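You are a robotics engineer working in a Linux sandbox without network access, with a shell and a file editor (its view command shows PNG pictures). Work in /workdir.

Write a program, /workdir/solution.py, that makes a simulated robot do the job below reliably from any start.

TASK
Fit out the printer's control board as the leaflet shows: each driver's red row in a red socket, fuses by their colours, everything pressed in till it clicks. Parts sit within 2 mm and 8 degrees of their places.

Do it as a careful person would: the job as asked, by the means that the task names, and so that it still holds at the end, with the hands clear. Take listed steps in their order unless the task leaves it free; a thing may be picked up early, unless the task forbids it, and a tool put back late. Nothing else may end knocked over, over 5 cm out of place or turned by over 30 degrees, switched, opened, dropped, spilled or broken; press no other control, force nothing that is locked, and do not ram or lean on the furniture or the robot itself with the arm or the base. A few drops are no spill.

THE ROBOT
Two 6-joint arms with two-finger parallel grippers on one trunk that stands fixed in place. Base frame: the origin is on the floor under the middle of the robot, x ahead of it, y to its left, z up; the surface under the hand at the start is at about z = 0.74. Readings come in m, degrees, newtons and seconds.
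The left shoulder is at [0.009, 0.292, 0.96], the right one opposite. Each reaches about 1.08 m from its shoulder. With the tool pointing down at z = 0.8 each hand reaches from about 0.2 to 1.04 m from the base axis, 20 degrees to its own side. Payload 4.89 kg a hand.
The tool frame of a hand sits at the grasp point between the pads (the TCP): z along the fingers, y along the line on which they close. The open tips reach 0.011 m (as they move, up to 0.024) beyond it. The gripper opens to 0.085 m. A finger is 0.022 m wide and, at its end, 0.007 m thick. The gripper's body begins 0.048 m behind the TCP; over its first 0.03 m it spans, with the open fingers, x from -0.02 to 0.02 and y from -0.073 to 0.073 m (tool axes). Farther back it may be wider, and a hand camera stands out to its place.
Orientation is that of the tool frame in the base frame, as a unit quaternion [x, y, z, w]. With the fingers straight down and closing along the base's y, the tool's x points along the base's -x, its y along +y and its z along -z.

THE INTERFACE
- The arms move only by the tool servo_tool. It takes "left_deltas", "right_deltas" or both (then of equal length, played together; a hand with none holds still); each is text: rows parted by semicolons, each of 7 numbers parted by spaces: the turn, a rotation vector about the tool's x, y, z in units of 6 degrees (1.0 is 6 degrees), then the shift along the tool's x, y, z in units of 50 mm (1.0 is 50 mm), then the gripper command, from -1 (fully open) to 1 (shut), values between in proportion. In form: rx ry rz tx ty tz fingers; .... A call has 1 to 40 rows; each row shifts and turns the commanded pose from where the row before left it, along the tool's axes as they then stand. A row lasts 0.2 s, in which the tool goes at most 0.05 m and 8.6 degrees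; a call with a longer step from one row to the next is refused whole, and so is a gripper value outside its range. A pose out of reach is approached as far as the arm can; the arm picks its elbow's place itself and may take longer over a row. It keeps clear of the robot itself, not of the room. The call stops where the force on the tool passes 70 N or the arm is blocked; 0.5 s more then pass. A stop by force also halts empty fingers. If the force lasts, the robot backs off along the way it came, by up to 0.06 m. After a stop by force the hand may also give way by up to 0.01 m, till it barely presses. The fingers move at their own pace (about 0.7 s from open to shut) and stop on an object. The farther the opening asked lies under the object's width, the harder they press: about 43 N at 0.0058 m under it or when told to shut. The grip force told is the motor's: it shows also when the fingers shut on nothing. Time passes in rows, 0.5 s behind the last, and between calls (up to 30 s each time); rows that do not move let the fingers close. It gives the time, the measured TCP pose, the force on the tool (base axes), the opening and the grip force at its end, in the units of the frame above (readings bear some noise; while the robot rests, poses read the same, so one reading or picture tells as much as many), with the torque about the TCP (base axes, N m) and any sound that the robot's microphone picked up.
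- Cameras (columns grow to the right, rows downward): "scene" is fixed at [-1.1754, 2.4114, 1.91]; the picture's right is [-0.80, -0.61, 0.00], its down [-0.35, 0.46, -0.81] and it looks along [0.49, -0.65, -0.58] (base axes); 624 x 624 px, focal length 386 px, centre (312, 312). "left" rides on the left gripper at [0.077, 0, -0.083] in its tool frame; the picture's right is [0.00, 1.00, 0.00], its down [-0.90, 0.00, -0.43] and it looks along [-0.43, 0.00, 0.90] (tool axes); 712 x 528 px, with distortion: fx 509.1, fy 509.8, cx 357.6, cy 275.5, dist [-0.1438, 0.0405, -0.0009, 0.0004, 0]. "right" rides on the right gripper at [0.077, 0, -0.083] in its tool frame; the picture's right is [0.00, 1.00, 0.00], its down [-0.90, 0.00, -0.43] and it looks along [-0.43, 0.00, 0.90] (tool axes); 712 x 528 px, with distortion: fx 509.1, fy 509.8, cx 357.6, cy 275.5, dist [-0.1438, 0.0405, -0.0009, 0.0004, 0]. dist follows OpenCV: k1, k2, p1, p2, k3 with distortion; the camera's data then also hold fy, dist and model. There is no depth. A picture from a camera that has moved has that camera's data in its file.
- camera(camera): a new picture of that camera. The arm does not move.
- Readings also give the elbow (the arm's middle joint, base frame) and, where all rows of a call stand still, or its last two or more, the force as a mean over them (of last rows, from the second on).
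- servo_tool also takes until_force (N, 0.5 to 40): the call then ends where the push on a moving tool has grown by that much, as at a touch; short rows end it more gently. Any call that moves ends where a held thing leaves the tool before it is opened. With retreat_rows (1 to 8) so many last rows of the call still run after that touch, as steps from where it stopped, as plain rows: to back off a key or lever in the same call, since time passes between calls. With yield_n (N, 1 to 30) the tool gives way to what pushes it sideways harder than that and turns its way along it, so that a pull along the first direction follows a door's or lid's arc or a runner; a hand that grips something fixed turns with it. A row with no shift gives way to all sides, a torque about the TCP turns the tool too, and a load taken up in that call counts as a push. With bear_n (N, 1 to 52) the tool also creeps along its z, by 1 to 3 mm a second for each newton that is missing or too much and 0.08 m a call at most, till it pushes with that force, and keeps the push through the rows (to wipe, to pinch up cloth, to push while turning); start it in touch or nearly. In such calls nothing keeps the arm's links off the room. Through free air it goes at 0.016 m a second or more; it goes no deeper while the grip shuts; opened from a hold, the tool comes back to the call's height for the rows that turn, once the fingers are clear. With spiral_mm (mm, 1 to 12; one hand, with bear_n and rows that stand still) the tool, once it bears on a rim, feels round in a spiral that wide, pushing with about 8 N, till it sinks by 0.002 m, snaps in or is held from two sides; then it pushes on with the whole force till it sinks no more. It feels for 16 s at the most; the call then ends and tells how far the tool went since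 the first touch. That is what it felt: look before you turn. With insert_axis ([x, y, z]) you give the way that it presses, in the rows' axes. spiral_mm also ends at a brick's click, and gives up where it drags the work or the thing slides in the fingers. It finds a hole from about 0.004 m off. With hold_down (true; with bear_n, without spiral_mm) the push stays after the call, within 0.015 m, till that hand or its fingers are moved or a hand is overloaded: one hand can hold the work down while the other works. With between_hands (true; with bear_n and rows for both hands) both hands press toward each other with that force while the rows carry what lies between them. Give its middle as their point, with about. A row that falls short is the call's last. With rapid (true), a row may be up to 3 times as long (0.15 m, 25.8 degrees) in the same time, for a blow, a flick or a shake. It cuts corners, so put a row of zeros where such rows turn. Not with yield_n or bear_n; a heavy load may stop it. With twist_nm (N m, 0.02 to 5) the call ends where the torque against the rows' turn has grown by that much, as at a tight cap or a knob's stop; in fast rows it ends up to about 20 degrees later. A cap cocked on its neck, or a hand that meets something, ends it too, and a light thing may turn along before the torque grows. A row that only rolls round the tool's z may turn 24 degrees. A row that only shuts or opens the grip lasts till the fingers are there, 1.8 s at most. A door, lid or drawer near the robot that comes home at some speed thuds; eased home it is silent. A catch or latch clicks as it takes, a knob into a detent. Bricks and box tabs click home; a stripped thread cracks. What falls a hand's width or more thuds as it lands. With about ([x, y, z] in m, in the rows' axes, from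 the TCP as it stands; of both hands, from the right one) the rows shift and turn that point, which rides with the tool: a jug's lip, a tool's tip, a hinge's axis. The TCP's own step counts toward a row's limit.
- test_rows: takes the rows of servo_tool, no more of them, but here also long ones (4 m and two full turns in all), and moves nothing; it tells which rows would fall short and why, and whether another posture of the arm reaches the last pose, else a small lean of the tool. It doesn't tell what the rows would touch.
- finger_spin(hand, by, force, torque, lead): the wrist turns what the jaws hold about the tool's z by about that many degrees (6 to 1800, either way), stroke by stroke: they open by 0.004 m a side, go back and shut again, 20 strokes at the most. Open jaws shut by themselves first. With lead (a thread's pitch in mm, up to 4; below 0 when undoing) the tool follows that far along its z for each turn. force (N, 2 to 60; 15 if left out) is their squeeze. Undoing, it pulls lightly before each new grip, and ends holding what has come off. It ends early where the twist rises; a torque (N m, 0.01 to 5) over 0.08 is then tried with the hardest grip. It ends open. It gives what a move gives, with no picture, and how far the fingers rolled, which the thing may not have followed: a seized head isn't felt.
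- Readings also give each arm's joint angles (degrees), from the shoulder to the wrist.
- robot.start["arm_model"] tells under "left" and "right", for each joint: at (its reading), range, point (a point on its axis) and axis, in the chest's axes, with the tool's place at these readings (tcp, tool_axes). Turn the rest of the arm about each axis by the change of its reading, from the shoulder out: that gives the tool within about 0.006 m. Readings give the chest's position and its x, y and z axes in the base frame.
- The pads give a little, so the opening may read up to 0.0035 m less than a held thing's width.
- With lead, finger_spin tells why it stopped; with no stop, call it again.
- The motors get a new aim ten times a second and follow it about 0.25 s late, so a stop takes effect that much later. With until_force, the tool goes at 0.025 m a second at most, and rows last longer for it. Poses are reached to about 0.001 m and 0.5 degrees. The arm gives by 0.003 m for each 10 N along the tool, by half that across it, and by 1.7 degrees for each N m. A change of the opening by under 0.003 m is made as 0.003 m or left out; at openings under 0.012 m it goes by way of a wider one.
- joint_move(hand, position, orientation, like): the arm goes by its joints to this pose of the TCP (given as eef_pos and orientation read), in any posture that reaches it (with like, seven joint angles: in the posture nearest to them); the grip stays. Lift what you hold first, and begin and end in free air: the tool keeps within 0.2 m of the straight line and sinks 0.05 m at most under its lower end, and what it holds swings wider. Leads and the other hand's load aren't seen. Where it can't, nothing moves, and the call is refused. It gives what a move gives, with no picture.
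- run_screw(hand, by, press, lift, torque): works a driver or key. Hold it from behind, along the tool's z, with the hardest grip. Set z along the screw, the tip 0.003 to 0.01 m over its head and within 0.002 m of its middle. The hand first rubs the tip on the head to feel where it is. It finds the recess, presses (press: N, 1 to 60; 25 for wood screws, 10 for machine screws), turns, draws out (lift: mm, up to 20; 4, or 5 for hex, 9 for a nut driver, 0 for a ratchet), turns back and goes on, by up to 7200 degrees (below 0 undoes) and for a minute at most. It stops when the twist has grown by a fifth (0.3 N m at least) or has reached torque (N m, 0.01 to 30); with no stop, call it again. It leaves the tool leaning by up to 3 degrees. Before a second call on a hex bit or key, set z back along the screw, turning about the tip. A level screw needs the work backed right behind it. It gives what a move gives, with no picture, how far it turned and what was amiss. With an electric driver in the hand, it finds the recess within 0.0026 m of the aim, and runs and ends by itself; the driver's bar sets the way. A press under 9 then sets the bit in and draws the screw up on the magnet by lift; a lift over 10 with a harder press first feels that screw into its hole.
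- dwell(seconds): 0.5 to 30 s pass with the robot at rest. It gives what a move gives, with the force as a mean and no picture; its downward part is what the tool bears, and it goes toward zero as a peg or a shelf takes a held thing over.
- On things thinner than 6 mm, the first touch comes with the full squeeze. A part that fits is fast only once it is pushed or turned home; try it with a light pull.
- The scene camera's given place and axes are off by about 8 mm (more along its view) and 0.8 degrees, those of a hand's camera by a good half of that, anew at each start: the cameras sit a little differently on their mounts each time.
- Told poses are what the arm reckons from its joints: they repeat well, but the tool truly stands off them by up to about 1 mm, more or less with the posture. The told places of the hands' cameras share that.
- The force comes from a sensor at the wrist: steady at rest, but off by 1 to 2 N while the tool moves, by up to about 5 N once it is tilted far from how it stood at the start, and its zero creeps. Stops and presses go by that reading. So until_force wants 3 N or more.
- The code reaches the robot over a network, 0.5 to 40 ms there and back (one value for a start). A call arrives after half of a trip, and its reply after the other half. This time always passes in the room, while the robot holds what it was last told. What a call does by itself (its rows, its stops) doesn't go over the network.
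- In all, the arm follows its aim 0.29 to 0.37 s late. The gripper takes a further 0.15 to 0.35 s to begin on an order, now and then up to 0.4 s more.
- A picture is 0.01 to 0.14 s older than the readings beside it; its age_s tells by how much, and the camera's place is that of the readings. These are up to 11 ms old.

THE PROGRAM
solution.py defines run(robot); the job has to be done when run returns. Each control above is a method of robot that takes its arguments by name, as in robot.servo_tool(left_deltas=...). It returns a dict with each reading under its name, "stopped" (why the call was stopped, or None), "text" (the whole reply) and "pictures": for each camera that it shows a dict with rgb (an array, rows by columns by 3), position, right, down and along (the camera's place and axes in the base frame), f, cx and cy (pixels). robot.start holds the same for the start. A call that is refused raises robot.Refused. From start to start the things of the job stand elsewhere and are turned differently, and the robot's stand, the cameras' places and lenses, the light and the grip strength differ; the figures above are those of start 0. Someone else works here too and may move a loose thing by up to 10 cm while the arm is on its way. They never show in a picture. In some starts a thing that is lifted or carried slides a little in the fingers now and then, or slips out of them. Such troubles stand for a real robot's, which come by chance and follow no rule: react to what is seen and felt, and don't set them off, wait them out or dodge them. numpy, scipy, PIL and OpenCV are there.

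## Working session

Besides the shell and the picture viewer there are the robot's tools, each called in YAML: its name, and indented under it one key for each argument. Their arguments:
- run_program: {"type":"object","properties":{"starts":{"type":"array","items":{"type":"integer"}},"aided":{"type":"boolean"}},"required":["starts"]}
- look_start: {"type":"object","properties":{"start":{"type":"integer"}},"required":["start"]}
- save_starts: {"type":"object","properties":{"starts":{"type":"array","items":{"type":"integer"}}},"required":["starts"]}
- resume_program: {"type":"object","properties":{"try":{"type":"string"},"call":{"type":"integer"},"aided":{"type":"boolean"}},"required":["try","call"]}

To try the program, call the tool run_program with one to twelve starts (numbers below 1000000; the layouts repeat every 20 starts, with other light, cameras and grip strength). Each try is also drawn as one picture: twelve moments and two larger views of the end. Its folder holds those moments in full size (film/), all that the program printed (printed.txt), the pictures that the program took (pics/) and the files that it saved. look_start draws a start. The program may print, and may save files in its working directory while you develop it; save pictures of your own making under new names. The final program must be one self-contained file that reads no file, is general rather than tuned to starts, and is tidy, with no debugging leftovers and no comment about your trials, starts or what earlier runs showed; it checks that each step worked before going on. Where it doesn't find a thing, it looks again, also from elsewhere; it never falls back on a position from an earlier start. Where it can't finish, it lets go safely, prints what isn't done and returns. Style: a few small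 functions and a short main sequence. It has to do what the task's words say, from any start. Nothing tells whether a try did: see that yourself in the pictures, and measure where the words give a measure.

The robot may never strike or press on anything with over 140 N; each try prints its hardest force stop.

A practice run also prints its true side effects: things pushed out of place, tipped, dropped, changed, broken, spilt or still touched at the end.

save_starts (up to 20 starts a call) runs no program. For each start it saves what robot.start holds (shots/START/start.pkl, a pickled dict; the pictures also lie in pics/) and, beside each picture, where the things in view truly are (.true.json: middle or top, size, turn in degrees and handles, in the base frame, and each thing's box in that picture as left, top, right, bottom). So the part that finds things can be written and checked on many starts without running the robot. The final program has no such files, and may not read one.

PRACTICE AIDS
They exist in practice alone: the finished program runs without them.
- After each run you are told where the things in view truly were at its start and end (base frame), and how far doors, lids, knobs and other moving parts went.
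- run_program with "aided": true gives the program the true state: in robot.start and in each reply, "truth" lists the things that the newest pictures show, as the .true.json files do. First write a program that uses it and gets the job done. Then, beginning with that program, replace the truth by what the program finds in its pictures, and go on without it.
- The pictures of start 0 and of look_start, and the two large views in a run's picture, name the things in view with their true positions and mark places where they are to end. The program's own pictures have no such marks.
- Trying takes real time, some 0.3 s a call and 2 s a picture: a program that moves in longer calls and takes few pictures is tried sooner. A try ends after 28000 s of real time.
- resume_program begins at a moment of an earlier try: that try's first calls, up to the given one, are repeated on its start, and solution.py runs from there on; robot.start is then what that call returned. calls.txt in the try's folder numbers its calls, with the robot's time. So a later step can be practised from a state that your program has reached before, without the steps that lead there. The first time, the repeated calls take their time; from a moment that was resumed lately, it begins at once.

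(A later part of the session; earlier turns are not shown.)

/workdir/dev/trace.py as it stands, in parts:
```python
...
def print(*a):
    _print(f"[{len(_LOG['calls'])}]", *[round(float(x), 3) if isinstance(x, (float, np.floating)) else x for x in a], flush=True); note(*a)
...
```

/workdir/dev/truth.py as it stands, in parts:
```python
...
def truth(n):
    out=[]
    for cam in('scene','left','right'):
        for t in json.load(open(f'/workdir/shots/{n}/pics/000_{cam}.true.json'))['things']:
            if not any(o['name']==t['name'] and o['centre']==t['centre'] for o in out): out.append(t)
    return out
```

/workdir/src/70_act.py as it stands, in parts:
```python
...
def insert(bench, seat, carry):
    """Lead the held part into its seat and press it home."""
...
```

```bash
cd /workdir; cat src/40_arm.py src/50_bench.py src/60_plan.py
```

```text
# ---------------------------------------------------------------- the arm

class Arm:
    """One arm with its gripper and camera."""

    def __init__(self, robot, side):
        self.robot, self.side = robot, side
        self.mount, self.clicks = np.zeros(6), 0
        self.read(robot.start)
        self.aim, self.opening = self.tool, self.gap
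        self.lens = inverse(self.tool) @ told_pose(robot.start["pictures"][side])
        model = robot.start["arm_model"][side]
        points, sideways = np.array(model["point"]), np.array(model["axis"][1])
        self.base = points[0] + robot.start["chest position"]
        self.upper, self.fore = (np.linalg.norm(np.cross(points[k] - points[j], sideways)) for j, k in ((1, 3), (3, 4)))
        self.offset = (points[5] - points[0]) @ sideways
        self.hand = (model["tcp"] - points[5]) @ model["tool_axes"][2]
        self.wrist = (points[6] - points[5]) @ model["axis"][5] * -np.sign(self.offset)
        self.limits = np.array(model["range"])[[0, 1, 3, 4, 5, 6]]

    def read(self, reply):
        self.reply = reply
        self.clicks += any(sound in str(reply.get("heard")) for sound in ("snap", "click"))
        self.tool = pose(reply[f"{self.side}_eef_pos"], Rotation.from_quat(reply[f"{self.side}_orientation"]).as_matrix())
        self.gap, self.force = reply[f"{self.side}_finger_gap"], np.array(reply[f"{self.side}_force"])

    def posture(self, T):
        """Joint angles for a tool pose (elbow up), the elbow and wrist points, and the reach to spare."""
        along = T[:3, 2]
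        centre = T[:3, 3] - self.hand * along - self.base
        swing = bearing(centre) - np.degrees(np.arcsin(np.clip(self.offset / np.hypot(*centre[:2]), -1, 1)))
        ahead, sideways = heading(swing), heading(swing + 90)
        link = unit(np.cross(along, sideways))
        wrist = centre - self.wrist * link - self.offset * sideways
        length = np.linalg.norm(wrist)
        cosine = (length ** 2 - self.upper ** 2 - self.fore ** 2) / (2 * self.upper * self.fore)
        elbow = np.arccos(np.clip(cosine, -1, 1))
        shoulder = (np.arctan2(wrist @ ahead, wrist[2])
                    - np.arctan2(self.fore * np.sin(elbow), self.upper + self.fore * np.cos(elbow)))
        joints = np.degrees([np.radians(swing), shoulder, elbow, shoulder + elbow + np.arctan2(link[2], link @ ahead),
                             np.arccos(along @ sideways), np.arctan2(-link @ T[:3, 1], -link @ T[:3, 0])])
        bend = self.upper * (np.sin(shoulder) * ahead + np.cos(shoulder) * Z)
        points = self.base + [bend, wrist, wrist + self.offset * sideways, centre]
        return joints, points, self.upper + self.fore - length

    def reaches(self, T, spare=4 * MM):
        joints, _, left = self.posture(T)
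        within = (joints > self.limits[:, 0] + (5, 5, -2, 5, 5, 3)) & (joints < self.limits[:, 1] - (5, 5, 15, 5, 5, 3))
        return left > spare and within.all() and 22 < joints[4] < 158

    def between(self, A, B, step):
        """Poses after A up to B on a straight line, rolling the way that the last joint can."""
        rolls = [self.posture(T)[0][5] for T in (A, B)]
        count = int(max(distance(A, B) / step, swivel(A, B) / 7.5, abs(rolls[1] - rolls[0]) / 19)) + 1
        while True:
            poses = []
            for t in np.arange(1, count + 1) / count:
                along = unit((1 - t) * A[:3, 2] + t * B[:3, 2])
                T = pose((1 - t) * A[:3, 3] + t * B[:3, 3], axes(along, np.cross(along, [0.3, 0.5, 0.8])))
                roll = self.posture(T)[0][5] - (1 - t) * rolls[0] - t * rolls[1]
                poses.append(T @ pose(rotation=turn(Z, roll)))
            if max(map(swivel, [A] + poses, poses)) < 8.3:
                return poses
            count = int(count * 1.15) + 1

    def play(self, poses, **options):
        """Lead the tool through closely spaced poses. Tells whether it got to the end."""
        for first in range(0, len(poses), 40):
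            rows = []
            for T in poses[first:first + 40]:
                T = shifted(T, (T - self.aim)[:3, 3].round(4) - (T - self.aim)[:3, 3])
                step, self.aim = inverse(self.aim) @ T, T
                rows.append([*Rotation.from_matrix(step[:3, :3]).as_rotvec(degrees=True) / 6, *step[:3, 3] / 0.05,
                             np.clip(1 - self.opening / 0.0425, -1, 1)])
            text = "; ".join(" ".join(f"{value:.5f}" for value in row) for row in rows)
            self.read(self.robot.servo_tool(**{f"{self.side}_deltas": text}, **options))
            if self.reply["stopped"] or distance(self.aim, self.tool) > 2 * MM or swivel(self.aim, self.tool) > 1:
                self.aim = self.tool
            if self.reply["stopped"]:
                return False
        return True

    def move(self, target, step=0.03, **options):
        return self.play(self.between(self.aim, target, step), **options)

    def jaws(self, opening):
        self.opening = opening
        self.play([self.aim])
        self.wait()

    def wait(self, seconds=0.5):
        self.read(self.robot.dwell(seconds=seconds))

    def look(self):
        self.wait()
        return View(self.robot.camera(camera=self.side)["pictures"][self.side], self.mount, self.lens, self.gap)


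# ---------------------------------------------------------------- the bench

DOWN = axes(-Z, -X)


class Bench:
    """The working arm, and what it knows of the table and the things on it."""

    def __init__(self, arm, board=None):
        self.arm, self.board = arm, board
        self.table = self.rack = self.held = self.way_back = None
        self.loose = []

    def scene(self, without=None):
        return [thing for thing in (self.board, self.rack, *self.loose) if thing and thing is not without]

    def raised(self, T):
        """The pose, lifted if need be till the hand and its load pass over everything on the table."""
        points = hand_at(T, 0.03).corners
        if self.held:
            points = np.r_[points, apply(T, self.held.corners)]
        overhang = np.maximum(-apply(inverse(self.table.pose), points)[:, 0] - 0.01, 0) if self.table else 0
        return shifted(T, max((SAFE_Z - 2.5 * overhang - points[:, 2]).max(), 0) * Z)

    def travel(self, T):
        """Go up, and across to above the pose."""
        arm = self.arm
        start, end = self.raised(arm.aim), self.raised(T)
        centre = (start[:3, 3] + end[:3, 3]) / 2 - arm.base
        home = pose([*(arm.base + 0.7 * heading(bearing(centre)))[:2], SAFE_Z + 0.04], turn(Z, bearing(centre)) @ DOWN)
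        for stops in ([start, end], [start, home, end]):
            path = [self.raised(P) for A, B in zip(stops, stops[1:]) for P in arm.between(A, B, 0.028)]
            if all(arm.reaches(P, 0) for P in path):
                break
        if not arm.play(arm.between(arm.aim, start, 0.015) + path):
            raise Trouble(f"the way was blocked: {arm.reply['stopped']}")

    def look_at(self, target, away, earlier=()):
        """A view of the target from about that far away: from above, or else unlike the earlier views."""
        arm, options = self.arm, []
        arm.opening = 0.085
        around = target + 0.012 * np.array([X, -X, Y, -Y])
        for yaw, pitch in product(range(0, 360, 15), range(-20, 51, 10)):
            R = turn(Z, yaw) @ turn(Y, pitch) @ DOWN
            sight = R @ arm.lens[:3, :3] @ unit([0, -0.1, 1])
            T = pose(target - away * sight - R @ arm.lens[:3, 3], R)
            T = shifted(T, sight * distance(T, self.raised(T)) / sight[2])
            eye = apply(T, arm.lens[:3, 3])
            hidden = target[2] < TABLE_Z + 0.03 and self.board.cast(eye, unit(around - eye))[1].any()
            news = [2 * min(angle(sight, target - view.camera[:3, 3]), 35) + 0.4 * min(swivel(T, view.tool), 90)
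                    for view in earlier]
            options.append((angle(sight, -Z) + 0.15 * swivel(T, arm.aim) + 100 * hidden - min(news, default=0), T))
        for _, T in sorted(options, key=lambda option: option[0]):
            if arm.reaches(T, 0.01) and (not self.table or self.table.clearance(hand_at(T, 0.085).corners) > 0.01):
                self.travel(T)
                return arm.look()
        raise Trouble("there is no view of the place")

    def look_around(self, target, away, count):
        views = []
        while len(views) < count:
            views.append(self.look_at(target, away, views))
        return views


def choose_arm(robot):
    """Look for the board with both hands. The nearer arm is to work, and the other makes room."""
    arms = [Arm(robot, side) for side in ("left", "right")]
    ahead = (arms[0].tool + arms[1].tool)[:3, 3] / 2 + 0.28 * X
    for aside, arm in product((0, -0.3, 0.3), arms):
        place = arm.aim[:3, 3]
        arm.move(pose(place, turn(Z, bearing(ahead + aside * Y - place)) @ turn(Y, -20) @ DOWN))
        if board := find_board(arm.look(), BOARD):
            worker, idle = sorted(arms, key=lambda arm: np.linalg.norm(arm.base - board.middle))
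            outward = 25 * np.sign(idle.base[1])
            idle.move(pose(idle.base + 0.45 * heading(outward) + 0.16 * Z, turn(Z, outward) @ DOWN))
            return Bench(worker, board)
    raise Trouble("the board is not to be seen")


def calibrate(bench):
    """Correct the camera's mount so that four views from different sides agree about the board."""
    tried, sightings = [], []
    while len(sightings) < 4:
        if len(tried) == 12:
            raise Trouble("the board does not show clearly")
        tried.append(bench.look_at(bench.board.pose[:3, 3], 0.25, tried))
        if board := find_board(tried[-1], bench.board.shape):
            sightings = [(view, seen) for view, seen in sightings if distance(seen.pose, board.pose) < 0.025]
            sightings.append((tried[-1], board))
            bench.board = board
    bench.board = agree(sightings)


def survey(bench, aside=0.0):
    """Map the table, and find the rack and the loose parts."""
    places = [(0.1, 0.27), (0.1, 0), (0.1, -0.27), (0.31, -0.27), (0.31, 0), (0.31, 0.27)]
    views = [bench.look_at(apply(bench.table.pose, np.array([depth, side + aside, 0])), 0.33) for depth, side in places]
    bench.table, bench.rack = Table(views, bench.board), None
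    bench.loose = find_parts(views, bench.table, [bench.board])
    bench.rack = find_rack(views, bench.table, bench.scene())
    bench.table.map_clutter(views, bench.scene())
    keep("scene", *bench.scene(), table=vars(bench.table))  # DBG


def find_table(bench):
    """Look along the robot's side of the board for the table's front edge."""
    centre = np.r_[bench.board.middle[:2], TABLE_Z]
    ahead, left = heading(bearing(centre)), heading(bearing(centre) + 90)
    views = [bench.look_at(centre - 0.2 * ahead + side * left, 0.36) for side in (0.15, -0.15)]
    bench.table = Table(views, bench.board)


def locate_board(bench):
    """Find the board anew: it may have been moved."""
    for away, aside in ((0.3, 0), (0.42, 0), (0.42, 0.15), (0.42, -0.15)):
        view = bench.look_at(bench.board.middle + aside * bench.table.pose[:3, 1], away)
        if board := find_board(view, bench.board.shape):
            bench.board = level = board.at(pose([*board.pose[:2, 3], TABLE_Z + BOARD_HEIGHT], axes(Z, board.pose[:3, 0])))
            bench.board = fit(bench.look_around(level.pose[:3, 3], 0.25, 2), level, (0.05, 0.05, 2, 3, 3, 0.3))
            return
    raise Trouble("the board is not to be seen")


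# ---------------------------------------------------------------- planning

@dataclass
class Carry:
    """One way to carry a part: the tool's pose in the part's frame, the width held, and where the part goes."""
    cost: float
    grip: np.ndarray = None
    width: float = 0.0
    goal: Thing = None

    @property
    def opening(self):
        return max(self.width + 7 * MM, 13 * MM)


def handles(thing, goal, seating):
    """(cost, closing axis, centre, width, lowest) for the holds that suit both poses, in the part's frame."""
    part, up = thing.shape, goal.pose[2, :3]
    found = [(0.5 * rank, closing, height * MM * Z, width * MM, lowest)
             for rank, (closing, height, width, lowest) in enumerate(part.handles) if not seating or lowest is not None]
    if not seating and angle(up, thing.pose[2, :3]) < 10:
        for degrees in (15, 30, 45, 60, 75, 105, 120, 135, 150, 165):
            closing = turn(up, degrees) @ unit(np.cross(up, np.eye(3)[np.abs(up).argmin()]))
            low, high = np.sort(part.corners @ closing)[[0, -1]]
            found.append((6, closing, part.middle + closing * ((low + high) / 2 - part.middle @ closing), high - low, None))
    return [handle for handle in found if max(abs(handle[1] @ up), abs(handle[1] @ thing.pose[2, :3])) < 0.45]


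def grips(thing, goal, seating):
    """The carries, cheapest first, whose fingertips keep off what the part rests on now and at the goal."""
    ups, found = [thing.pose[2, :3], goal.pose[2, :3]], []
    for base_cost, closing, centre, width, lowest in handles(thing, goal, seating):
        floors = [(up, (thing.shape.corners @ up).min() + 1.2 * MM) for up in ups]
        floors += [] if lowest is None else [(Z, lowest * MM)]
        tips = np.array(list(product((-0.011, 0.011), (-width / 2 - 0.011, width / 2 + 0.011), (0,))))
        for degrees in range(-24, 25, 3) if seating else range(-78, 79, 3):
            along = turn(closing, degrees) @ unit(closing * (closing @ ups[1]) - ups[1])
            tilt = angle(along, -ups[0])
            if tilt > 79:
                continue
            frame, tip = axes(along, np.cross(closing, along)), centre + 7 * MM * along
            for up, level in floors * 4:
                away = up - closing * (closing @ up)
                tip = tip + away / (away @ up) * max(level - ((tip + tips @ frame.T) @ up).min(), 0)
            x, _, z = (centre - tip) @ frame / MM
            on_pad = min(11 - abs(x), -z, 5)
            cost = base_cost + (tilt / 45) ** 2 + (degrees / (14 if seating else 45)) ** 2 + 0.4 * (5 - on_pad)
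            grip = pose(tip - fingertip(width) * along, frame)
            if on_pad > 0.3:
                found += [Carry(cost, grip @ pose(rotation=turn(Z, roll)), width, goal) for roll in (0, 180)]
    return sorted(found, key=lambda carry: carry.cost)


def hindrance(bench, tool, gap, scene):
    """A cost for having the hand there: infinite if it cannot be, 0 with plenty of room."""
    arm, hand = bench.arm, hand_at(tool, gap)
    if not (arm.reaches(tool) and arm.reaches(bench.raised(tool), 0)):
        return np.inf
    if min(bench.table.clearance(hand.points), hand.room(scene, MM)) < 0.7 * MM:
        return np.inf
    tight = 1 - hand.at(shifted(tool, 4 * MM * Z)).room(scene, 5 * MM) / (5 * MM)
    return 6 * tight ** 2 + 6 * bench.table.cluttered(hand.points) + 2 * (not arm.reaches(tool, 15 * MM))


def best_carry(bench, thing, goal, scene, seating=False, limit=np.inf):
    """The cheapest carry of the thing to the goal that costs less than the limit."""
    best = Carry(limit)
    for carry in grips(thing, goal, seating):
        if carry.cost >= best.cost:
            break
        for end in (thing, goal):
            if carry.cost < best.cost:
                tool = end.pose @ carry.grip
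                carry.cost += hindrance(bench, tool, carry.opening, scene)
            if carry.cost < best.cost and any(hand_at(shifted(tool, up * MM * Z), carry.opening).room([end], MM) < 0.7 * MM
                                              for up in (0, 5, 10)):
                carry.cost = np.inf
        best = min(best, carry, key=lambda carry: carry.cost)
    return best if best.goal else Carry(np.inf)


def find_station(bench, scene):
    """A pose on the table near its edge, with free room around, where the hand can come in nearly level."""
    table, options = bench.table, []
    level = pose((-0.016, 0, 0.02), turn(Y, -76) @ DOWN)
    for side, yaw in product(np.arange(table.ends[0] + 0.07, table.ends[1] - 0.07, 0.015), (0, -15, 15, -30, 30)):
        station = table.pose @ pose((0.068 - abs(yaw) * 0.6 * MM, side, 0), turn(Z, yaw))
        room = min(thing.clearance(station[None, :3, 3], 0.07) for thing in scene)
        if room > 0.03 and bench.arm.reaches(station @ level, 0.01):
            options.append((40 * (0.07 - room) + abs(yaw) / 30 + 2 * abs(side), station))
    options.sort(key=lambda option: option[0])
    for _, station in options:
        if hindrance(bench, station @ level, 0.03, scene) == 0:
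            return station
    raise Trouble("there is no free place near the table's edge")


def seated(board, seat):
    """The seat's part in each way that it may sit on the board."""
    return [Thing(seat.part, board.pose @ pose(np.array(seat.place) * MM, turn(Z, yaw)))
            for yaw in ((0,) if seat.part.keyed else (0, 180))]


def plan(bench, thing, seat, regrasp=5):
    """The next carry on the cheapest way to the seat, by way of up to two stops, and whether it is the last."""
    scene = bench.scene(thing)

    def onward(start, ends, limit=np.inf):
        best = Carry(limit)
        for rest_of_way, end in sorted(ends, key=lambda pair: pair[0]):
            carry = best_carry(bench, start, end, scene, rest_of_way == 0, best.cost - rest_of_way)
            carry.cost += rest_of_way
            best = min(best, carry, key=lambda carry: carry.cost)
        return best if best.goal else Carry(np.inf)

    ends = seats = [(0, goal) for goal in seated(bench.board, seat)]
    best = onward(thing, seats)
    if best.cost > 2 * regrasp and thing.shape is not FAN_MOUNT:
        station = find_station(bench, scene)
        stops = [thing.at(station @ pose(rotation=turn(Z, yaw)) @ rest)
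                 for rest in thing.shape.rests for yaw in range(0, 360, 90)]
        for _ in range(2):
            ends = [(onward(stop, ends, best.cost - regrasp).cost + regrasp, stop) for stop in stops]
            ends = [(cost, stop) for cost, stop in ends if cost < best.cost]
            best = min(best, onward(thing, ends, best.cost), key=lambda carry: carry.cost)
    if not best.goal:
        raise Trouble(f"there is no way to take hold of the {thing.shape.name}")
    return best, any(best.goal is goal for _, goal in seats)
```

```bash
cd /workdir; cat src/70_act.py src/90_main.py; cat dev/mk.sh dev/trace.py dev/lib.py dev/e4.py dev/calls.py dev/fake.py dev/plantest.py
```

```text
# ---------------------------------------------------------------- handling

def inspect(bench, thing):
    """The loose part as two close views show it."""
    views, part = bench.look_around(thing.middle, 0.2, 2), thing.shape
    bench.loose.remove(thing)
    scene = bench.scene(bench.rack)
    near = sorted(spots(views[0], part, thing.middle[2]), key=lambda spot: np.linalg.norm(spot - thing.middle))
    spot = near[0] if near and np.linalg.norm(near[0] - thing.middle) < 0.04 else thing.middle
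    if bench.rack and bench.rack.clearance(spot[None], 1) < part.radius:
        tries = [((12, 12, 15, 4, 4, 3), TABLE_Z + lift * MM) for lift in (1, 3, 6)]
    else:
        tries = [((1.5, 1.5, 15, 4, 4, 1), TABLE_Z)]
    score, seen = max((recognise(views, part, spot, scene, *how) for how in tries), key=lambda pair: pair[0])
    note("inspect", score, seen and show(seen), seen and (seen.middle - thing.middle) * 1e3); keep("inspect", seen, score=score)  # DBG
    if score < 0.8:
        raise Trouble(f"the {part.name} is not where it was")
    bench.loose.insert(0, seen)
    return seen


def lower(arm, target, force=4):
    """Go down to the target, ever more slowly, till something is touched. Tells the height that is left."""
    near = shifted(target, min(8 * MM, (arm.aim - target)[2, 3]) * Z)
    arm.play(arm.between(arm.aim, near, 5 * MM) + arm.between(near, target, MM), until_force=force)
    note("lower", (arm.tool - target)[:3, 3] * 1e3, arm.force, arm.reply["stopped"])  # DBG
    return (arm.tool - target)[2, 3] if arm.reply["stopped"] else 0.0


def rise(bench):
    """Go straight up to the travelling height, slowly at first."""
    arm = bench.arm
    clear = shifted(arm.aim, 0.012 * Z)
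    arm.play(arm.between(arm.aim, clear, 4 * MM) + arm.between(clear, bench.raised(clear), 0.015))


def take(bench, thing, carry):
    """Close the fingers on the part and lift it."""
    arm, tool = bench.arm, thing.pose @ carry.grip
    arm.opening = carry.opening
    bench.travel(tool)
    short = lower(arm, tool)
    if short > 2.5 * MM:
        raise Trouble(f"the fingers met something above the {thing.shape.name}")
    if short:
        arm.move(shifted(arm.aim, 0.7 * MM * Z))
    arm.jaws(0)
    note("closed", arm.gap * 1e3, carry.width * 1e3, arm.force)  # DBG
    bench.loose.remove(thing)
    bench.held, bench.way_back = thing.at(inverse(carry.grip)), replace(carry, goal=thing)
    check_grip(bench)
    rise(bench)
    check_grip(bench)


def check_grip(bench):
    if bench.arm.gap < 2 * MM:
        name, bench.held = bench.held.shape.name, None
        raise Trouble(f"the {name} is not in the fingers")


def let_go(bench, opening):
    bench.arm.jaws(opening)
    bench.held = None
    rise(bench)


def set_down(bench, carry):
    """Put the held part on the table at the carry's goal."""
    tool = carry.goal.pose @ carry.grip
    bench.travel(tool)
    check_grip(bench)
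    if lower(bench.arm, shifted(tool, -3 * MM * Z), 3) > 9 * MM:
        raise Trouble("something is in the way on the table")
    let_go(bench, carry.opening)
    bench.loose.insert(0, carry.goal)


def sight(bench):
    """Correct the held part's pose in the fingers, and the board's pose, from a new picture."""
    view = bench.arm.look()
    check_grip(bench)
    held = bench.held.at(view.tool @ bench.held.pose)
    held = fit([view], held, (0.7, 4, 0.7, 1.5, 0.3, 1.5), [bench.board], (12, 8, 5, 3, 2), view.tool[:3, :3])
    board = fit([view], bench.board, (0.05, 0.05, 0.5, 1.5, 1.5, 0.7), [held])
    d = inverse(view.tool) @ held.pose  # DBG
    note("sight held", (apply(d, held.shape.middle) - bench.held.middle) * 1e3, Rotation.from_matrix(d[:3, :3] @ bench.held.pose[:3, :3].T).as_rotvec(degrees=True), edge_support([view], held, [board]), "board", (board.middle - bench.board.middle) * 1e3, bearing(board.pose[:3, 0]) - bearing(bench.board.pose[:3, 0]), edge_support([view], board, [held])); keep("sight", held, board)  # DBG
    if edge_support([view], board, [held]) < 0.3:
        raise Trouble("the board is not where it was")
    if edge_support([view], held, [board]) < 0.35:
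        raise Trouble(f"the {held.shape.name} has shifted in the fingers")
    bench.held, bench.board = held.at(inverse(view.tool) @ held.pose), board


def steer(arm, target, point):
    """Hop till a point of the tool stands right over its place: the arm ignores steps under a millimetre."""
    aim = target
    for _ in range(6):
        arm.play(arm.between(arm.aim, shifted(aim, 3 * MM * Z), 4 * MM) + [aim])
        error = (apply(target, point) - apply(arm.tool, point)) * (1, 1, 0)
        note("steer", error * 1e3)  # DBG
        if np.linalg.norm(error) < 0.3 * MM:
            break
        aim = shifted(arm.aim, 0.8 * error)


def press(arm, clicks):
    """Push straight down, ever harder, till there has been one more click than given."""
    for force in (15, 25, 35, 45, 52):
        if arm.clicks == clicks:
            arm.play([arm.aim] * 4, bear_n=force, insert_axis=[-float(value) for value in arm.tool[2, :3]])
            note("press", force, arm.tool[:3, 3] * 1e3, arm.force, arm.reply.get("heard"))  # DBG
    return arm.clicks > clicks


def insert(bench, seat, carry):
    """Lead the held part into its seat and press it home."""
    arm, home, clicks = bench.arm, inverse(bench.board.pose) @ carry.goal.pose, bench.arm.clicks

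    def over(height):
        return shifted(bench.board.pose @ home, (seat.depth + height) * MM * Z) @ inverse(bench.held.pose)

    def state(tag):  # DBG
        d = inverse(bench.board.pose @ home) @ arm.tool @ bench.held.pose  # DBG
        tr = [t for t in arm.reply.get('truth', []) if np.linalg.norm(np.array(t['centre']) - apply(bench.board.pose @ home, seat.part.middle)) < 0.015 and 'unit' not in t['name']]  # DBG
        note(tag, d[:3, 3] * 1e3, Rotation.from_matrix(d[:3, :3]).as_rotvec(degrees=True), arm.force, round(arm.gap * 1e3, 1), arm.reply.get('heard'), [(t['centre'], t['yaw'], t['tilt']) for t in tr])  # DBG
    bench.travel(over(0))
    sight(bench)
    for _ in range(3):
        arm.move(over(9), 4 * MM, until_force=5)
        sight(bench)
        steer(arm, over(2.5), apply(bench.held.pose, seat.part.low[:, 2].min() * Z))
        state("steered")  # DBG
        lower(arm, shifted(arm.aim, -(seat.depth + 4) * MM * Z), 6)
        state("touch")  # DBG
        if (arm.tool - over(-2))[2, 3] < 0:
            break
    else:
        raise Trouble(f"the {seat.part.name} does not go in")
    clicked = press(arm, clicks)
    state("pressed")  # DBG
    let_go(bench, carry.opening)
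    bench.board = with_part(bench.board, carry.goal.at(bench.board.pose @ home))
    arm.look()  # DBG
    if not clicked: print("NO CLICK", seat.part.name)  # DBG


def with_part(board, thing):
    """The board with a seated part as a piece of it."""
    ranges = apply(inverse(board.pose) @ thing.pose, np.stack([thing.shape.low, thing.shape.high], 1)) / MM
    return Thing(Shape(board.shape.boxes + [(box[0], *new.T) for box, new in zip(thing.shape.boxes, ranges)]), board.pose)


# ---------------------------------------------------------------- the job

def empty_hand(bench):
    """Lift the hand, and put what it holds back where it was taken from."""
    rise(bench)
    if bench.held and bench.arm.gap > 2 * MM:
        set_down(bench, bench.way_back)
    bench.held = None


def fit_part(bench, seat):
    """Bring a part to the seat, carry by carry, and take stock anew after each mishap."""
    mishaps, stale = 0, False
    for _ in range(16):
        try:
            if stale:
                empty_hand(bench)
                locate_board(bench)
                survey(bench, 0.06 * (mishaps % 3 - 1))
                stale = False
            checkpoint(bench, seat)  # DBG
            things = [thing for thing in bench.loose if thing.shape is seat.part]
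            if not things:
                raise Trouble(f"there is no {seat.part.name} to be seen")
            thing = inspect(bench, things[0])
            carry, last = plan(bench, thing, seat)
            note('plan', carry.cost, carry.width * 1e3, angle((thing.pose @ carry.grip)[:3, 2], -Z), angle((carry.goal.pose @ carry.grip)[:3, 2], -Z), show(carry.goal))  # DBG
            take(bench, thing, carry)
            if last:
                insert(bench, seat, carry)
                return True
            set_down(bench, carry)
        except Trouble as trouble:
            print(f"{seat.part.name}: {trouble}")
            mishaps, stale = mishaps + 1, True
            if mishaps > 5:
                break
    empty_hand(bench)
    return False


def fit_all(bench, seats):
    for done, seat in enumerate(seats):
        if not fit_part(bench, seat):
            print("Not done:", ", ".join(seat.part.name for seat in seats[done:]))
            return
    print("The board is fitted out.")


def run(robot):
    bench = choose_arm(robot)
    find_table(bench)
    calibrate(bench)
    survey(bench)
    fit_all(bench, SEATS)
#!/bin/bash
# mk.sh [experiment.py] | mk.sh -r RUN CALL 'seat indices (python expr, optional)'
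cd /workdir
if [ "$1" = "-r" ]; then
python3 - "$2" "$3" "${4:-None}" > /tmp/exp.py <<'P'
import sys,pickle,glob,base64,zlib
S=pickle.load(open(glob.glob(f'/workdir/runs/{sys.argv[1]}*')[0]+'/trace.pkl','rb'))['states'][int(sys.argv[2])]
print(f'''def run(robot):
    import base64, zlib
    S = pickle.loads(zlib.decompress(base64.b64decode({base64.b64encode(zlib.compress(pickle.dumps(S)))!r})))
    fit_all(restore(robot, S), [SEATS[k] for k in {sys.argv[3]} or range(S["seat"], 12)])''')
P
set -- /tmp/exp.py
fi
cat src/[0-9]*.py $1 dev/trace.py > solution.py
python3 -c "import ast;ast.parse(open('solution.py').read())"


# ---------------------------------------------------------------- development only
import pickle, time, traceback
np.set_printoptions(precision=2, suppress=True, linewidth=170)
_LOG = dict(calls=[], views=[], notes=[])
_print = print
def print(*a):
    _print(f"[{len(_LOG['calls'])}]", *[round(float(x), 3) if isinstance(x, (float, np.floating)) else x for x in a], flush=True); note(*a)
def note(*a):
    with open('notes.txt', 'a') as f: _print(f"[{len(_LOG['calls'])}]", *[round(float(x), 3) if isinstance(x, (float, np.floating)) else x for x in a], file=f)
def show(th): return f"{getattr(th.shape,'name','thing')} {th.middle*1e3} tilt {angle(th.pose[:3,2],Z):.1f} xz {th.pose[2,0]:.2f} yz {th.pose[2,1]:.2f} yaw {bearing(th.pose[:3,2 if abs(th.pose[2,2])<.7 else 0]):.1f} low {th.corners[:,2].min()*1e3-740:.1f}"
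def keep(tag, *things, **more):
    _LOG['notes'].append((len(_LOG['calls']), tag, [(getattr(t.shape, 'name', None), t.shape.boxes, t.pose) for t in things if t], more))
class _Robot:
    def __init__(self, robot): self._r = robot; self.start = robot.start; self.Refused = robot.Refused
    def __getattr__(self, name):
        def call(**k):
            r = getattr(self._r, name)(**k)
            _LOG['calls'].append((name, k, {a: b for a, b in r.items() if a != 'pictures'}))
            return r
        return call
_view = View.__init__
def _init(self, picture, mount, lens, gap):
    _view(self, picture, mount, lens, gap); self.n = len(_LOG['calls'])
    _LOG['views'].append(dict(n=self.n, mount=mount, lens=lens, gap=gap))
View.__init__ = _init
_run = run
def run(robot):
    t = time.process_time()
    try: _run(_Robot(robot))
    finally:
        _LOG['start'] = {a: b for a, b in robot.start.items() if a != 'pictures'}
        pickle.dump(_LOG, open('trace.pkl', 'wb')); print('cpu', time.process_time() - t)
def checkpoint(bench, seat):
    import copy
    pack = lambda t: t and (getattr(t.shape, 'name', None), t.shape.boxes, t.pose)
    _LOG.setdefault('states', {})[len(_LOG['calls'])] = copy.deepcopy(dict(seat=SEATS.index(seat), board=pack(bench.board), rack=pack(bench.rack), loose=[pack(t) for t in bench.loose],
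        table={k: v for k, v in vars(bench.table).items() if k != 'cells'}, arm={k: v for k, v in vars(bench.arm).items() if k not in ('robot', 'reply')}))
    note('== checkpoint', seat.part.name)
def restore(robot, S):
    by = {p.name: p for p in PARTS}; unpack = lambda t: t and Thing(by.get(t[0]) or Shape(t[1]), t[2])
    arm = Arm.__new__(Arm); vars(arm).update(S['arm']); arm.robot = robot; arm.reply = robot and robot.start
    bench = Bench(arm, unpack(S['board'])); bench.rack = unpack(S['rack']); bench.loose = [unpack(t) for t in S['loose']]
    bench.table = Table.__new__(Table); vars(bench.table).update(S['table'])
    return bench
import glob,sys,pickle,time,json
sys.path.insert(0,'/workdir/dev')
_src=''.join(open(f).read() for f in sorted(glob.glob('/workdir/src/[0-9]*.py')))
open('/tmp/sol_cat.py','w').write(_src)
exec(compile(_src,'/tmp/sol_cat.py','exec'))
from view import sheet,crop
from truth import truth
np.set_printoptions(precision=3,suppress=True,linewidth=170)
CAM=pose([0.077,0,-0.083],axes(np.array([-0.43,0,0.9028]),Y))
def mkview(p,mount,gap=0.085,lens=CAM):
    v=View(p,mount,lens,gap);v.raw=p['rgb'];return v
def overlay(v,things,z=2,c=None,r=None,gain=None,scene=(),fingers=False):
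    im=np.clip(v.rgb*(gain or 170),0,255).astype(np.uint8)
    if c is None: o=np.zeros(2);im=cv2.resize(im,None,fx=z,fy=z,interpolation=cv2.INTER_CUBIC if z>=1 else cv2.INTER_AREA)
    else: o=np.array(c)-r;im=crop(im,c,r,z)
    for th in list(things)+[v.fingers]*fingers:
        P=th.shape.outline[0] if th is v.fingers else find_edges(v,th,2,[s for s in scene if s is not th])[0]
        for u in (v.project(apply(th.pose,P))-o)*z+(z-1)/2:
            if 0<=u[0]<im.shape[1]-1 and 0<=u[1]<im.shape[0]-1: im[int(round(u[1])),int(round(u[0]))]=(0,255,255) if th is v.fingers else (255,0,255)
    return im
PAL=np.array([(200,200,200),(0,0,0),(255,0,0),(255,140,0),(255,255,0),(0,200,0),(0,80,255)],np.uint8)
def show(th): return f"{getattr(th.shape,'name','thing')} {th.middle*1e3} tilt {angle(th.pose[:3,2],Z):.1f} xz {th.pose[2,0]:.2f} yz {th.pose[2,1]:.2f} yaw {bearing(th.pose[:3,2 if abs(th.pose[2,2])<.7 else 0]):.1f} low {th.corners[:,2].min()*1e3-740:.1f}"
VERBOSE=[False]
def note(*a):
    if VERBOSE[0]: print(*[round(float(x), 3) if isinstance(x, (float, np.floating)) else x for x in a])
def keep(*a,**k): pass
class Run:
    def __init__(s,name):
        s.dir=glob.glob(f'/workdir/runs/{name}*')[0];s.log=pickle.load(open(s.dir+'/trace.pkl','rb'));s.calls=s.log['calls'];s.ns=[v['n'] for v in s.log['views']]
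        s.start=int(s.dir.split('start')[1].split('_')[0])
    def view(s,n,mount=None):
        v=[v for v in s.log['views'] if v['n']==n][0];f=sorted([f for f in glob.glob(s.dir+'/pics/*.png') if '/000_' not in f],key=lambda f:int(f.split('/')[-1].split('_')[0]))[s.ns.index(n)]
        p=json.load(open(f[:-3]+'json'));p['rgb']=cv2.imread(f)[...,::-1].copy()
        w=mkview(p,v['mount'] if mount is None else mount,v['gap'],v['lens']);w.n=n;return w
    def things(s,tag,before=10**9):
        n=[n for n in s.log['notes'] if n[1]==tag and n[0]<=before][-1];by={p.name:p for p in PARTS}
        return [Thing(by.get(nm) or Shape(b),T) for nm,b,T in n[2]]
def run(robot):
    bench = choose_arm(robot)
    find_table(bench)
    calibrate(bench)
    survey(bench)
    for k in (0, 5, 6, 8, 9, 11): fit_part(bench, SEATS[k])
import pickle,sys,glob,numpy as np
d=glob.glob(f'/workdir/runs/{sys.argv[1]}*')[0]; L=pickle.load(open(d+'/trace.pkl','rb'))
side='left' if int(d.split('start')[1].split('_')[0])%20 in(5,14) else 'right'
std=None
for n in range(int(sys.argv[2]),min(int(sys.argv[3]),len(L['calls']))+1):
    name,k,r=L['calls'][n-1]
    rows=[v for a,v in k.items() if 'deltas' in a]
    extra=[l for l in r['text'].split('\n') if not l.startswith(('left','right','chest','time_s'))]
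    print(n,name,len(rows[0].split(';')) if rows else '',{a:(np.round(v,2).tolist() if not isinstance(v,str) else v) for a,v in k.items() if 'deltas' not in a},r.get('time_s'),r.get(side+'_eef_pos'),'F',r.get(side+'_force'),'gap',r.get(side+'_finger_gap'),r.get(side+'_finger_force'),[e[:int(sys.argv[4]) if len(sys.argv)>4 else 110] for e in extra if e.strip() and not e.startswith('truth')],[a for a in r if not a.startswith(('left','right','chest','time_s','text','stopped','truth'))])
class FakeRobot:
    def __init__(s,n): s.start=pickle.load(open(f'/workdir/shots/{n}/start.pkl','rb'))
def fake_arm(n,side=None):
    arm=Arm(FakeRobot(n),side or ('left' if n%20 in(5,14) else 'right'))
    def play(poses,**k):
        arm.aim=arm.tool=poses[-1]; arm.rows+=len(poses); arm.path+=poses; return True
    arm.play=play; arm.rows=0; arm.path=[]
    class V: pass
    def look():
        v=V(); v.tool=arm.tool; v.camera=arm.tool@arm.lens; return v
    arm.look=look
    return arm
def true_board(n):
    b=[t for t in truth(n) if t['name']=='control unit'][0]
    return Thing(BOARD,pose([*b['centre'][:2],TABLE_Z+BOARD_HEIGHT],turn(Z,b['yaw'])))
exec(open('dev/lib.py').read()); exec(open('dev/fake.py').read())
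def load(n,S):
    bp,rp,loose,tv=S; by={p.name:p for p in PARTS}
    b=Bench(fake_arm(n),Thing(BOARD,bp)); b.rack=Thing(RACK,rp); b.loose=[Thing(by[k],T) for k,T in loose]
    b.table=Table.__new__(Table); vars(b.table).update(tv); return b
def simulate(b,verbose=True):
    res=[]
    for seat in SEATS:
        c=[t for t in b.loose if t.shape is seat.part]
        if not c: continue
        th=c[0]; line=f"{seat.part.name:11} {th.middle[:2].round(2)}"; t=time.time()
        for k in range(5):
            try: carry,last=plan(b,th,seat)
            except Trouble as e: line+=f" FAIL {e}"; b.loose.remove(th); res.append(None); break
            A,B=th.pose@carry.grip,carry.goal.pose@carry.grip
            line+=f" | c{carry.cost:.1f} w{carry.width*1e3:.0f} {angle(A[:3,2],-Z):.0f}>{angle(B[:3,2],-Z):.0f}"
            b.loose.remove(th)
            if last:
                local=apply(inverse(b.board.pose)@carry.goal.pose,np.stack([seat.part.low,seat.part.high],1))/MM
                b.board=Thing(Shape(b.board.shape.boxes+[(box[0],*r.T) for box,r in zip(seat.part.boxes,local)]),b.board.pose); res.append(k+1); break
            th=carry.goal; b.loose.append(th); line+=f" @{th.middle[1]:.2f}"
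        if verbose or not res[-1]: print(line,f"{time.time()-t:.1f}s")
    return res
if __name__=='__main__':
    for n,S in pickle.load(open('/tmp/scenes.pkl','rb')).items(): print(n); simulate(load(n,S))
```

```bash
cd /workdir; grep -n -E "checkpoint|touch|pressed|steered|plan|not|left" runs/016_start0/notes.txt | cut -c1-230 | head -90
```

```text
20:[41] == checkpoint driver
22:[47] plan 11.36 20.3 24.156 78.0 driver [663.37 -63.63 751.5 ] tilt 0.0 xz 0.00 yz 0.00 yaw 179.5 low 0.0
26:[57] == checkpoint driver
28:[63] plan 0.281 14.0 0.901 0.08 driver [ 898.82 -122.94  807.72] tilt 0.1 xz -0.00 yz 0.00 yaw -94.5 low 56.2
34:[75] steered [0.2  0.01 9.46] [0.07 0.21 0.05] [0.  0.3 0.1] 14.1 None [([0.898, -0.122, 0.817], -94.0, 1)]
36:[76] touch [-0.27  0.26  0.85] [ 0.09 -0.11  0.05] [ 0.3 -0.3  3.9] 14.1 None [([0.898, -0.122, 0.808], -94.0, 1)]
40:[79] pressed [-0.39  0.88 -1.34] [0.73 0.08 0.04] [-3.1 -2.4 33.2] 14.1 snap [([0.898, -0.122, 0.807], -94.0, 0)]
41:[84] == checkpoint red fuse
43:[90] plan 17.784 24.973 1.163 3.0 red fuse [663.37 -63.63 742.6 ] tilt 88.0 xz -1.00 yz 0.00 yaw 179.5 low 0.0
46:[94] red fuse: the red fuse is not in the fingers
60:[122] == checkpoint red fuse
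62:[128] plan 11.751 19.0 1.249 0.0 red fuse [667.01 -48.4  742.6 ] tilt 88.0 xz -1.00 yz 0.00 yaw 179.6 low 0.0
65:[134] red fuse: the way was blocked: stopped in row 14 (right hand): the held thing left the tool; the commanded pose is now the measured one
79:[162] == checkpoint red fuse
95:[196] == checkpoint red fuse
111:[230] == checkpoint red fuse
127:[264] == checkpoint red fuse
129:[272] plan 20.611 5.4 13.555 78.0 red fuse [663.17 -63.22 749.5 ] tilt 90.0 xz 0.00 yz 1.00 yaw -0.4 low 0.0
132:[279] lower [ 0.61 -1.11 79.09] [ 0.7 -1.6 -1. ] stopped in row 7 (right hand): the held thing left the tool; the commanded pose is now the measured one
134:[280] == checkpoint blue fuse
136:[286] plan 11.614 19.0 1.101 0.0 blue fuse [663.17 -63.22 742.6 ] tilt 88.0 xz -1.00 yz 0.00 yaw 179.6 low 0.0
140:[296] == checkpoint blue fuse
142:[302] plan 5.291 19.0 76.408 12.0 blue fuse [ 852.96 -127.31  805.05] tilt 0.1 xz -0.00 yz -0.00 yaw -94.3 low 55.5
153:[319] steered [0.74 0.14 8.53] [-0.14  0.09 -0.06] [-0.8 -0.8  1.2] 18.9 None []
155:[320] touch [0.78 0.61 6.77] [ 0.03 -0.07 -0.04] [-0.7  0.2  0.5] 18.9 None []
160:[326] steered [-0.15  0.06  9.44] [ 0.2  -0.04  0.27] [-0.1 -0.5 -0.2] 18.9 None []
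162:[327] touch [-0.14  0.47  6.3 ] [0.05 0.12 0.09] [-0.6 -0.3  0. ] 18.9 None []
167:[333] steered [-0.01  0.    9.61] [ 0.06 -0.08  0.23] [ 0.1 -1.6  0.6] 18.9 None []
169:[334] touch [0.09 0.12 6.91] [ 0.06 -0.08  0.23] [ 0.  -0.4  0.4] 18.9 None []
170:[334] blue fuse: the blue fuse does not go in
185:[367] == checkpoint blue fuse
187:[374] plan 5.183 19.0 76.05 12.0 blue fuse [ 852.76 -127.29  805.23] tilt 0.1 xz -0.00 yz 0.00 yaw -94.3 low 55.7
190:[380] blue fuse: the way was blocked: stopped in row 15 (right hand): the held thing left the tool; the commanded pose is now the measured one
206:[414] == checkpoint blue fuse
208:[420] plan 13.341 19.1 2.019 2.0 blue fuse [664.3  122.96 742.6 ] tilt 88.0 xz -1.00 yz 0.00 yaw 179.6 low 0.0
211:[425] blue fuse: the blue fuse is not in the fingers
225:[453] == checkpoint blue fuse
227:[459] plan 5.191 19.0 76.169 12.0 blue fuse [ 853.04 -127.12  805.16] tilt 0.1 xz -0.00 yz -0.00 yaw 85.7 low 55.6
236:[474] steered [-0.19  0.04 10.03] [-0.14  0.1   0.01] [0.  0.  0.9] 18.9 None [([0.852, -0.127, 0.814], 86.0, 1)]
238:[475] touch [ 0.03 -0.55  5.88] [-0.14 -0.06  0.01] [1.  0.8 0.6] 18.9 None [([0.852, -0.127, 0.81], 86.0, 1)]
241:[479] steered [-0.19  0.03  8.87] [-0.07  0.38  0.12] [0.4 1.2 1.5] 18.9 None [([0.851, -0.127, 0.813], 86.0, 2)]
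243:[480] touch [-0.1  -0.23  6.32] [-0.22  0.21  0.1 ] [0.3 1.2 1.7] 18.9 None [([0.852, -0.127, 0.81], 86.0, 2)]
246:[484] steered [-0.05  0.12  9.09] [ 0.02 -0.22  0.1 ] [0.  0.1 1.4] 18.9 None [([0.851, -0.127, 0.813], 86.0, 2)]
248:[485] touch [-0.32 -0.1   6.29] [ 0.02 -0.22  0.1 ] [0.7 0.3 0.9] 18.9 None [([0.852, -0.127, 0.81], 86.0, 2)]
249:[485] blue fuse: the blue fuse does not go in
266:[524] == checkpoint blue fuse
268:[530] plan 5.166 19.0 78.975 9.0 blue fuse [ 852.7  -127.24  804.95] tilt 0.1 xz -0.00 yz 0.00 yaw 85.7 low 55.4
276:[544] steered [-0.12  0.16  8.72] [ 0.02  0.07 -0.19] [-0.1  0.   0.3] 18.9 None [([0.851, -0.127, 0.813], 86.0, 3)]
278:[545] touch [-0.37 -0.37  6.09] [-0.07 -0.17 -0.04] [0.  0.2 1.1] 18.9 None [([0.852, -0.127, 0.81], 86.0, 3)]
282:[550] steered [-0.03 -0.09  9.08] [-0.16 -0.02 -0.16] [0.2 0.8 0.7] 18.9 None [([0.852, -0.127, 0.813], 86.0, 2)]
284:[551] touch [ 0.04 -0.85  6.38] [-0.17 -0.03 -0.  ] [0.6 0.5 1.9] 18.9 None [([0.852, -0.127, 0.81], 86.0, 2)]
289:[557] steered [ 0.23 -0.11  9.2 ] [ 0.2   0.04 -0.05] [-0.2 -1.   1.1] 18.9 None [([0.852, -0.127, 0.813], 86.0, 2)]
291:[558] touch [-0.11 -0.3   6.32] [ 0.28 -0.04 -0.04] [ 0.2 -0.3  1.1] 18.9 None [([0.852, -0.127, 0.81], 86.0, 2)]
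292:[558] blue fuse: the blue fuse does not go in
309:[597] == checkpoint blue fuse
311:[603] plan 5.217 19.0 76.288 12.0 blue fuse [ 852.78 -127.05  805.33] tilt 0.1 xz -0.00 yz 0.00 yaw 85.7 low 55.8
321:[619] steered [-0.13  0.3  10.1 ] [-0.13 -0.01 -0.12] [0.  0.7 0.9] 18.9 None [([0.851, -0.127, 0.814], 86.0, 2)]
323:[620] touch [-0.18 -0.1   6.1 ] [-0.14 -0.02 -0.05] [-0.1  0.4  1.7] 18.9 None [([0.852, -0.127, 0.81], 86.0, 2)]
330:[628] steered [ 0.08 -0.11  9.07] [ 0.13  0.42 -0.07] [ 0.2 -1.   1.7] 18.9 None [([0.852, -0.127, 0.813], 86.0, 1)]
332:[629] touch [ 0.35 -0.36  6.09] [ 0.22  0.34 -0.06] [ 0.7 -0.2  1. ] 18.9 None [([0.852, -0.127, 0.81], 86.0, 1)]
340:[638] steered [-0.03 -0.46  8.91] [ 0.11 -0.16  0.1 ] [-0.4 -0.2  1.3] 18.9 None [([0.852, -0.127, 0.813], 86.0, 3)]
342:[639] touch [-0.12 -1.01  6.49] [ 0.02 -0.08  0.09] [0.6 0.  1.8] 18.9 None [([0.852, -0.127, 0.81], 86.0, 3)]
343:[639] blue fuse: the blue fuse does not go in
345:[645] == checkpoint relay
347:[651] plan 10.736 31.5 1.206 0.0 relay [664.32 116.7  747.75] tilt 90.0 xz 0.00 yz 1.00 yaw 179.6 low 0.0
351:[661] == checkpoint relay
353:[667] plan 3.71 22.0 77.615 12.002 relay [ 845.65 -186.65  810.12] tilt 0.2 xz -0.00 yz 0.00 yaw 85.7 low 54.4
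364:[684] steered [-0.21 -0.03 11.4 ] [-0.    0.29 -0.16] [0.3 0.4 0.4] 22.1 None [([0.846, -0.187, 0.821], 86.0, 6)]
366:[685] touch [-0.15 -0.12  5.8 ] [ 0.    0.17 -0.14] [1.  0.3 1.2] 22.1 None [([0.846, -0.187, 0.816], 86.0, 6)]
369:[689] steered [ 0.14 -0.   10.24] [-0.06 -0.37 -0.07] [ 0.  -0.1  0.2] 22.1 None [([0.846, -0.186, 0.82], 86.0, 6)]
371:[690] touch [-0.52  0.15  5.88] [-0.29 -0.17 -0.22] [ 0.5 -0.5  0.5] 22.1 None [([0.846, -0.187, 0.816], 86.0, 7)]
378:[698] steered [ 0.25 -0.29 10.2 ] [0.04 0.44 0.03] [ 0.4  0.1 -0.2] 22.1 None [([0.846, -0.187, 0.82], 87.0, 6)]
380:[699] touch [-0.1  -0.31  6.6 ] [ 0.06  0.08 -0.03] [-0.1 -0.2  0.8] 22.1 None [([0.846, -0.187, 0.816], 87.0, 6)]
381:[699] relay: the relay does not go in
396:[732] == checkpoint relay
398:[738] plan 4.019 22.0 76.253 15.0 relay [ 846.38 -186.68  809.28] tilt 0.1 xz -0.00 yz -0.00 yaw 85.7 low 53.6
405:[751] steered [ 0.04  0.13 10.17] [ 0.21  0.18 -0.42] [ 0.7 -0.5 -0.2] 22.1 None [([0.846, -0.186, 0.821], 85.0, 6)]
407:[752] touch [-0.22 -0.12  6.16] [-0.27  0.28 -0.44] [ 0.4 -0.4  1. ] 22.1 None [([0.846, -0.186, 0.816], 85.0, 7)]
413:[759] steered [ 0.08 -0.12  9.81] [ 0.24 -0.06 -0.02] [0.1 0.  0. ] 22.1 None [([0.846, -0.186, 0.82], 86.0, 6)]
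415:[760] touch [-0.24 -0.3   6.43] [ 0.13 -0.15  0.11] [ 0.2 -0.3  0.6] 22.1 None [([0.846, -0.187, 0.817], 86.0, 6)]
423:[769] steered [-0.7  -0.58 10.03] [ 0.33 -0.3   0.26] [ 0.4  0.1 -0.1] 22.1 None [([0.847, -0.187, 0.82], 87.0, 6)]
425:[770] touch [-0.3  -0.36  6.58] [ 0.08 -0.19  0.24] [ 0.1 -0.1  0.6] 22.1 None [([0.847, -0.187, 0.817], 86.0, 6)]
426:[770] relay: the relay does not go in
441:[803] == checkpoint relay
443:[809] plan 3.623 22.0 76.484 12.0 relay [ 846.25 -186.7   809.31] tilt 0.1 xz 0.00 yz 0.00 yaw -94.3 low 53.6
449:[821] steered [-0.22  0.02 10.92] [-0.43  0.12  0.13] [0.3 0.9 0.8] 22.1 None [([0.847, -0.186, 0.821], -94.0, 1)]
451:[822] touch [ 0.64 -0.22  6.11] [-0.43  0.01  0.15] [0.4 0.3 1.3] 22.1 None [([0.847, -0.187, 0.816], -94.0, 0)]
459:[831] steered [ 0.15  0.41 11.3 ] [ 1.86  0.22 -0.01] [-0.7  0.6  0.7] 22.1 None [([0.846, -0.186, 0.821], -94.0, 5)]
461:[832] touch [0.35 0.13 7.6 ] [ 1.86  0.22 -0.01] [0.2 0.9 1.4] 22.1 None [([0.846, -0.186, 0.817], -94.0, 5)]
467:[839] steered [ 0.17 -0.33 10.5 ] [ 0.78 -0.19 -0.06] [-0.3  1.   0.1] 22.1 None [([0.847, -0.186, 0.821], -94.0, 6)]
```

```bash
cd /workdir; python3 -c "
import sys; sys.path.insert(0,'dev')
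from truth import truth
for t in truth(0): print(t)
"; cat dev/truth.py; ls shots/0 shots/0/pics
```

```text
{'name': 'control unit', 'centre': [0.875, -0.177, 0.786], 'size': [0.2, 0.11, 0.093], 'yaw': -94.0, 'tilt': 0, 'foot_top_z': [0.74, 0.833], 'box': [288, 193, 312, 210]}
{'name': 'stepper driver', 'centre': [0.713, -0.037, 0.747], 'size': [0.015, 0.02, 0.023], 'yaw': 156.0, 'tilt': 102, 'foot_top_z': [0.737, 0.757]}
{'name': 'stepper driver', 'centre': [0.707, 0.043, 0.747], 'size': [0.015, 0.02, 0.023], 'yaw': 89.0, 'tilt': 102, 'foot_top_z': [0.737, 0.757]}
{'name': 'stepper driver', 'centre': [0.778, -0.039, 0.747], 'size': [0.015, 0.02, 0.023], 'yaw': -31.0, 'tilt': 102, 'foot_top_z': [0.737, 0.757]}
{'name': 'stepper driver', 'centre': [0.929, 0.033, 0.747], 'size': [0.015, 0.02, 0.023], 'yaw': -46.0, 'tilt': 102, 'foot_top_z': [0.737, 0.757]}
{'name': 'stepper driver', 'centre': [0.751, 0.007, 0.747], 'size': [0.015, 0.02, 0.023], 'yaw': -98.0, 'tilt': 102, 'foot_top_z': [0.737, 0.757]}
{'name': 'red fuse', 'centre': [0.939, -0.335, 0.742], 'size': [0.006, 0.019, 0.019], 'yaw': -55.0, 'tilt': 88, 'foot_top_z': [0.739, 0.746]}
{'name': 'blue fuse', 'centre': [0.699, -0.391, 0.742], 'size': [0.006, 0.019, 0.019], 'yaw': 91.0, 'tilt': 88, 'foot_top_z': [0.739, 0.746]}
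{'name': 'yellow fuse', 'centre': [0.877, -0.451, 0.742], 'size': [0.006, 0.019, 0.019], 'yaw': -150.0, 'tilt': 88, 'foot_top_z': [0.739, 0.746]}
{'name': 'relay', 'centre': [0.76, -0.448, 0.748], 'size': [0.022, 0.016, 0.032], 'yaw': 125.0, 'tilt': 90, 'foot_top_z': [0.74, 0.756]}
{'name': 'terminal plug', 'centre': [0.704, -0.264, 0.746], 'size': [0.02, 0.011, 0.022], 'yaw': 123.0, 'tilt': 90, 'foot_top_z': [0.74, 0.751]}
{'name': 'terminal plug', 'centre': [0.643, -0.378, 0.746], 'size': [0.02, 0.011, 0.022], 'yaw': -7.0, 'tilt': 90, 'foot_top_z': [0.74, 0.751]}
{'name': 'fan mount', 'centre': [0.681, -0.164, 0.747], 'size': [0.177, 0.044, 0.015], 'yaw': 35.0, 'tilt': 0, 'foot_top_z': [0.74, 0.755], 'box': [307, 209, 328, 212]}
{'name': 'fuse rack', 'centre': [0.802, -0.32, 0.745], 'size': [0.044, 0.168, 0.011], 'yaw': -90.0, 'tilt': 0, 'foot_top_z': [0.74, 0.751]}
{'name': 'red tape gun', 'centre': [0.816, 0.209, 0.769], 'size': [0.307, 0.125, 0.058], 'yaw': 10.0, 'tilt': 0, 'foot_top_z': [0.74, 0.798], 'handles': [[0.727, 0.176, 0.769]], 'box': [263, 209, 295, 223]}
import json,glob
def truth(n):
    out=[]
    for cam in('scene','left','right'):
        for t in json.load(open(f'/workdir/shots/{n}/pics/000_{cam}.true.json'))['things']:
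            if not any(o['name']==t['name'] and o['centre']==t['centre'] for o in out): out.append(t)
    return out
shots/0:
pics
start.pkl

shots/0/pics:
000_left.json
000_left.png
000_left.true.json
000_right.json
000_right.png
000_right.true.json
000_scene.json
000_scene.png
000_scene.true.json
```

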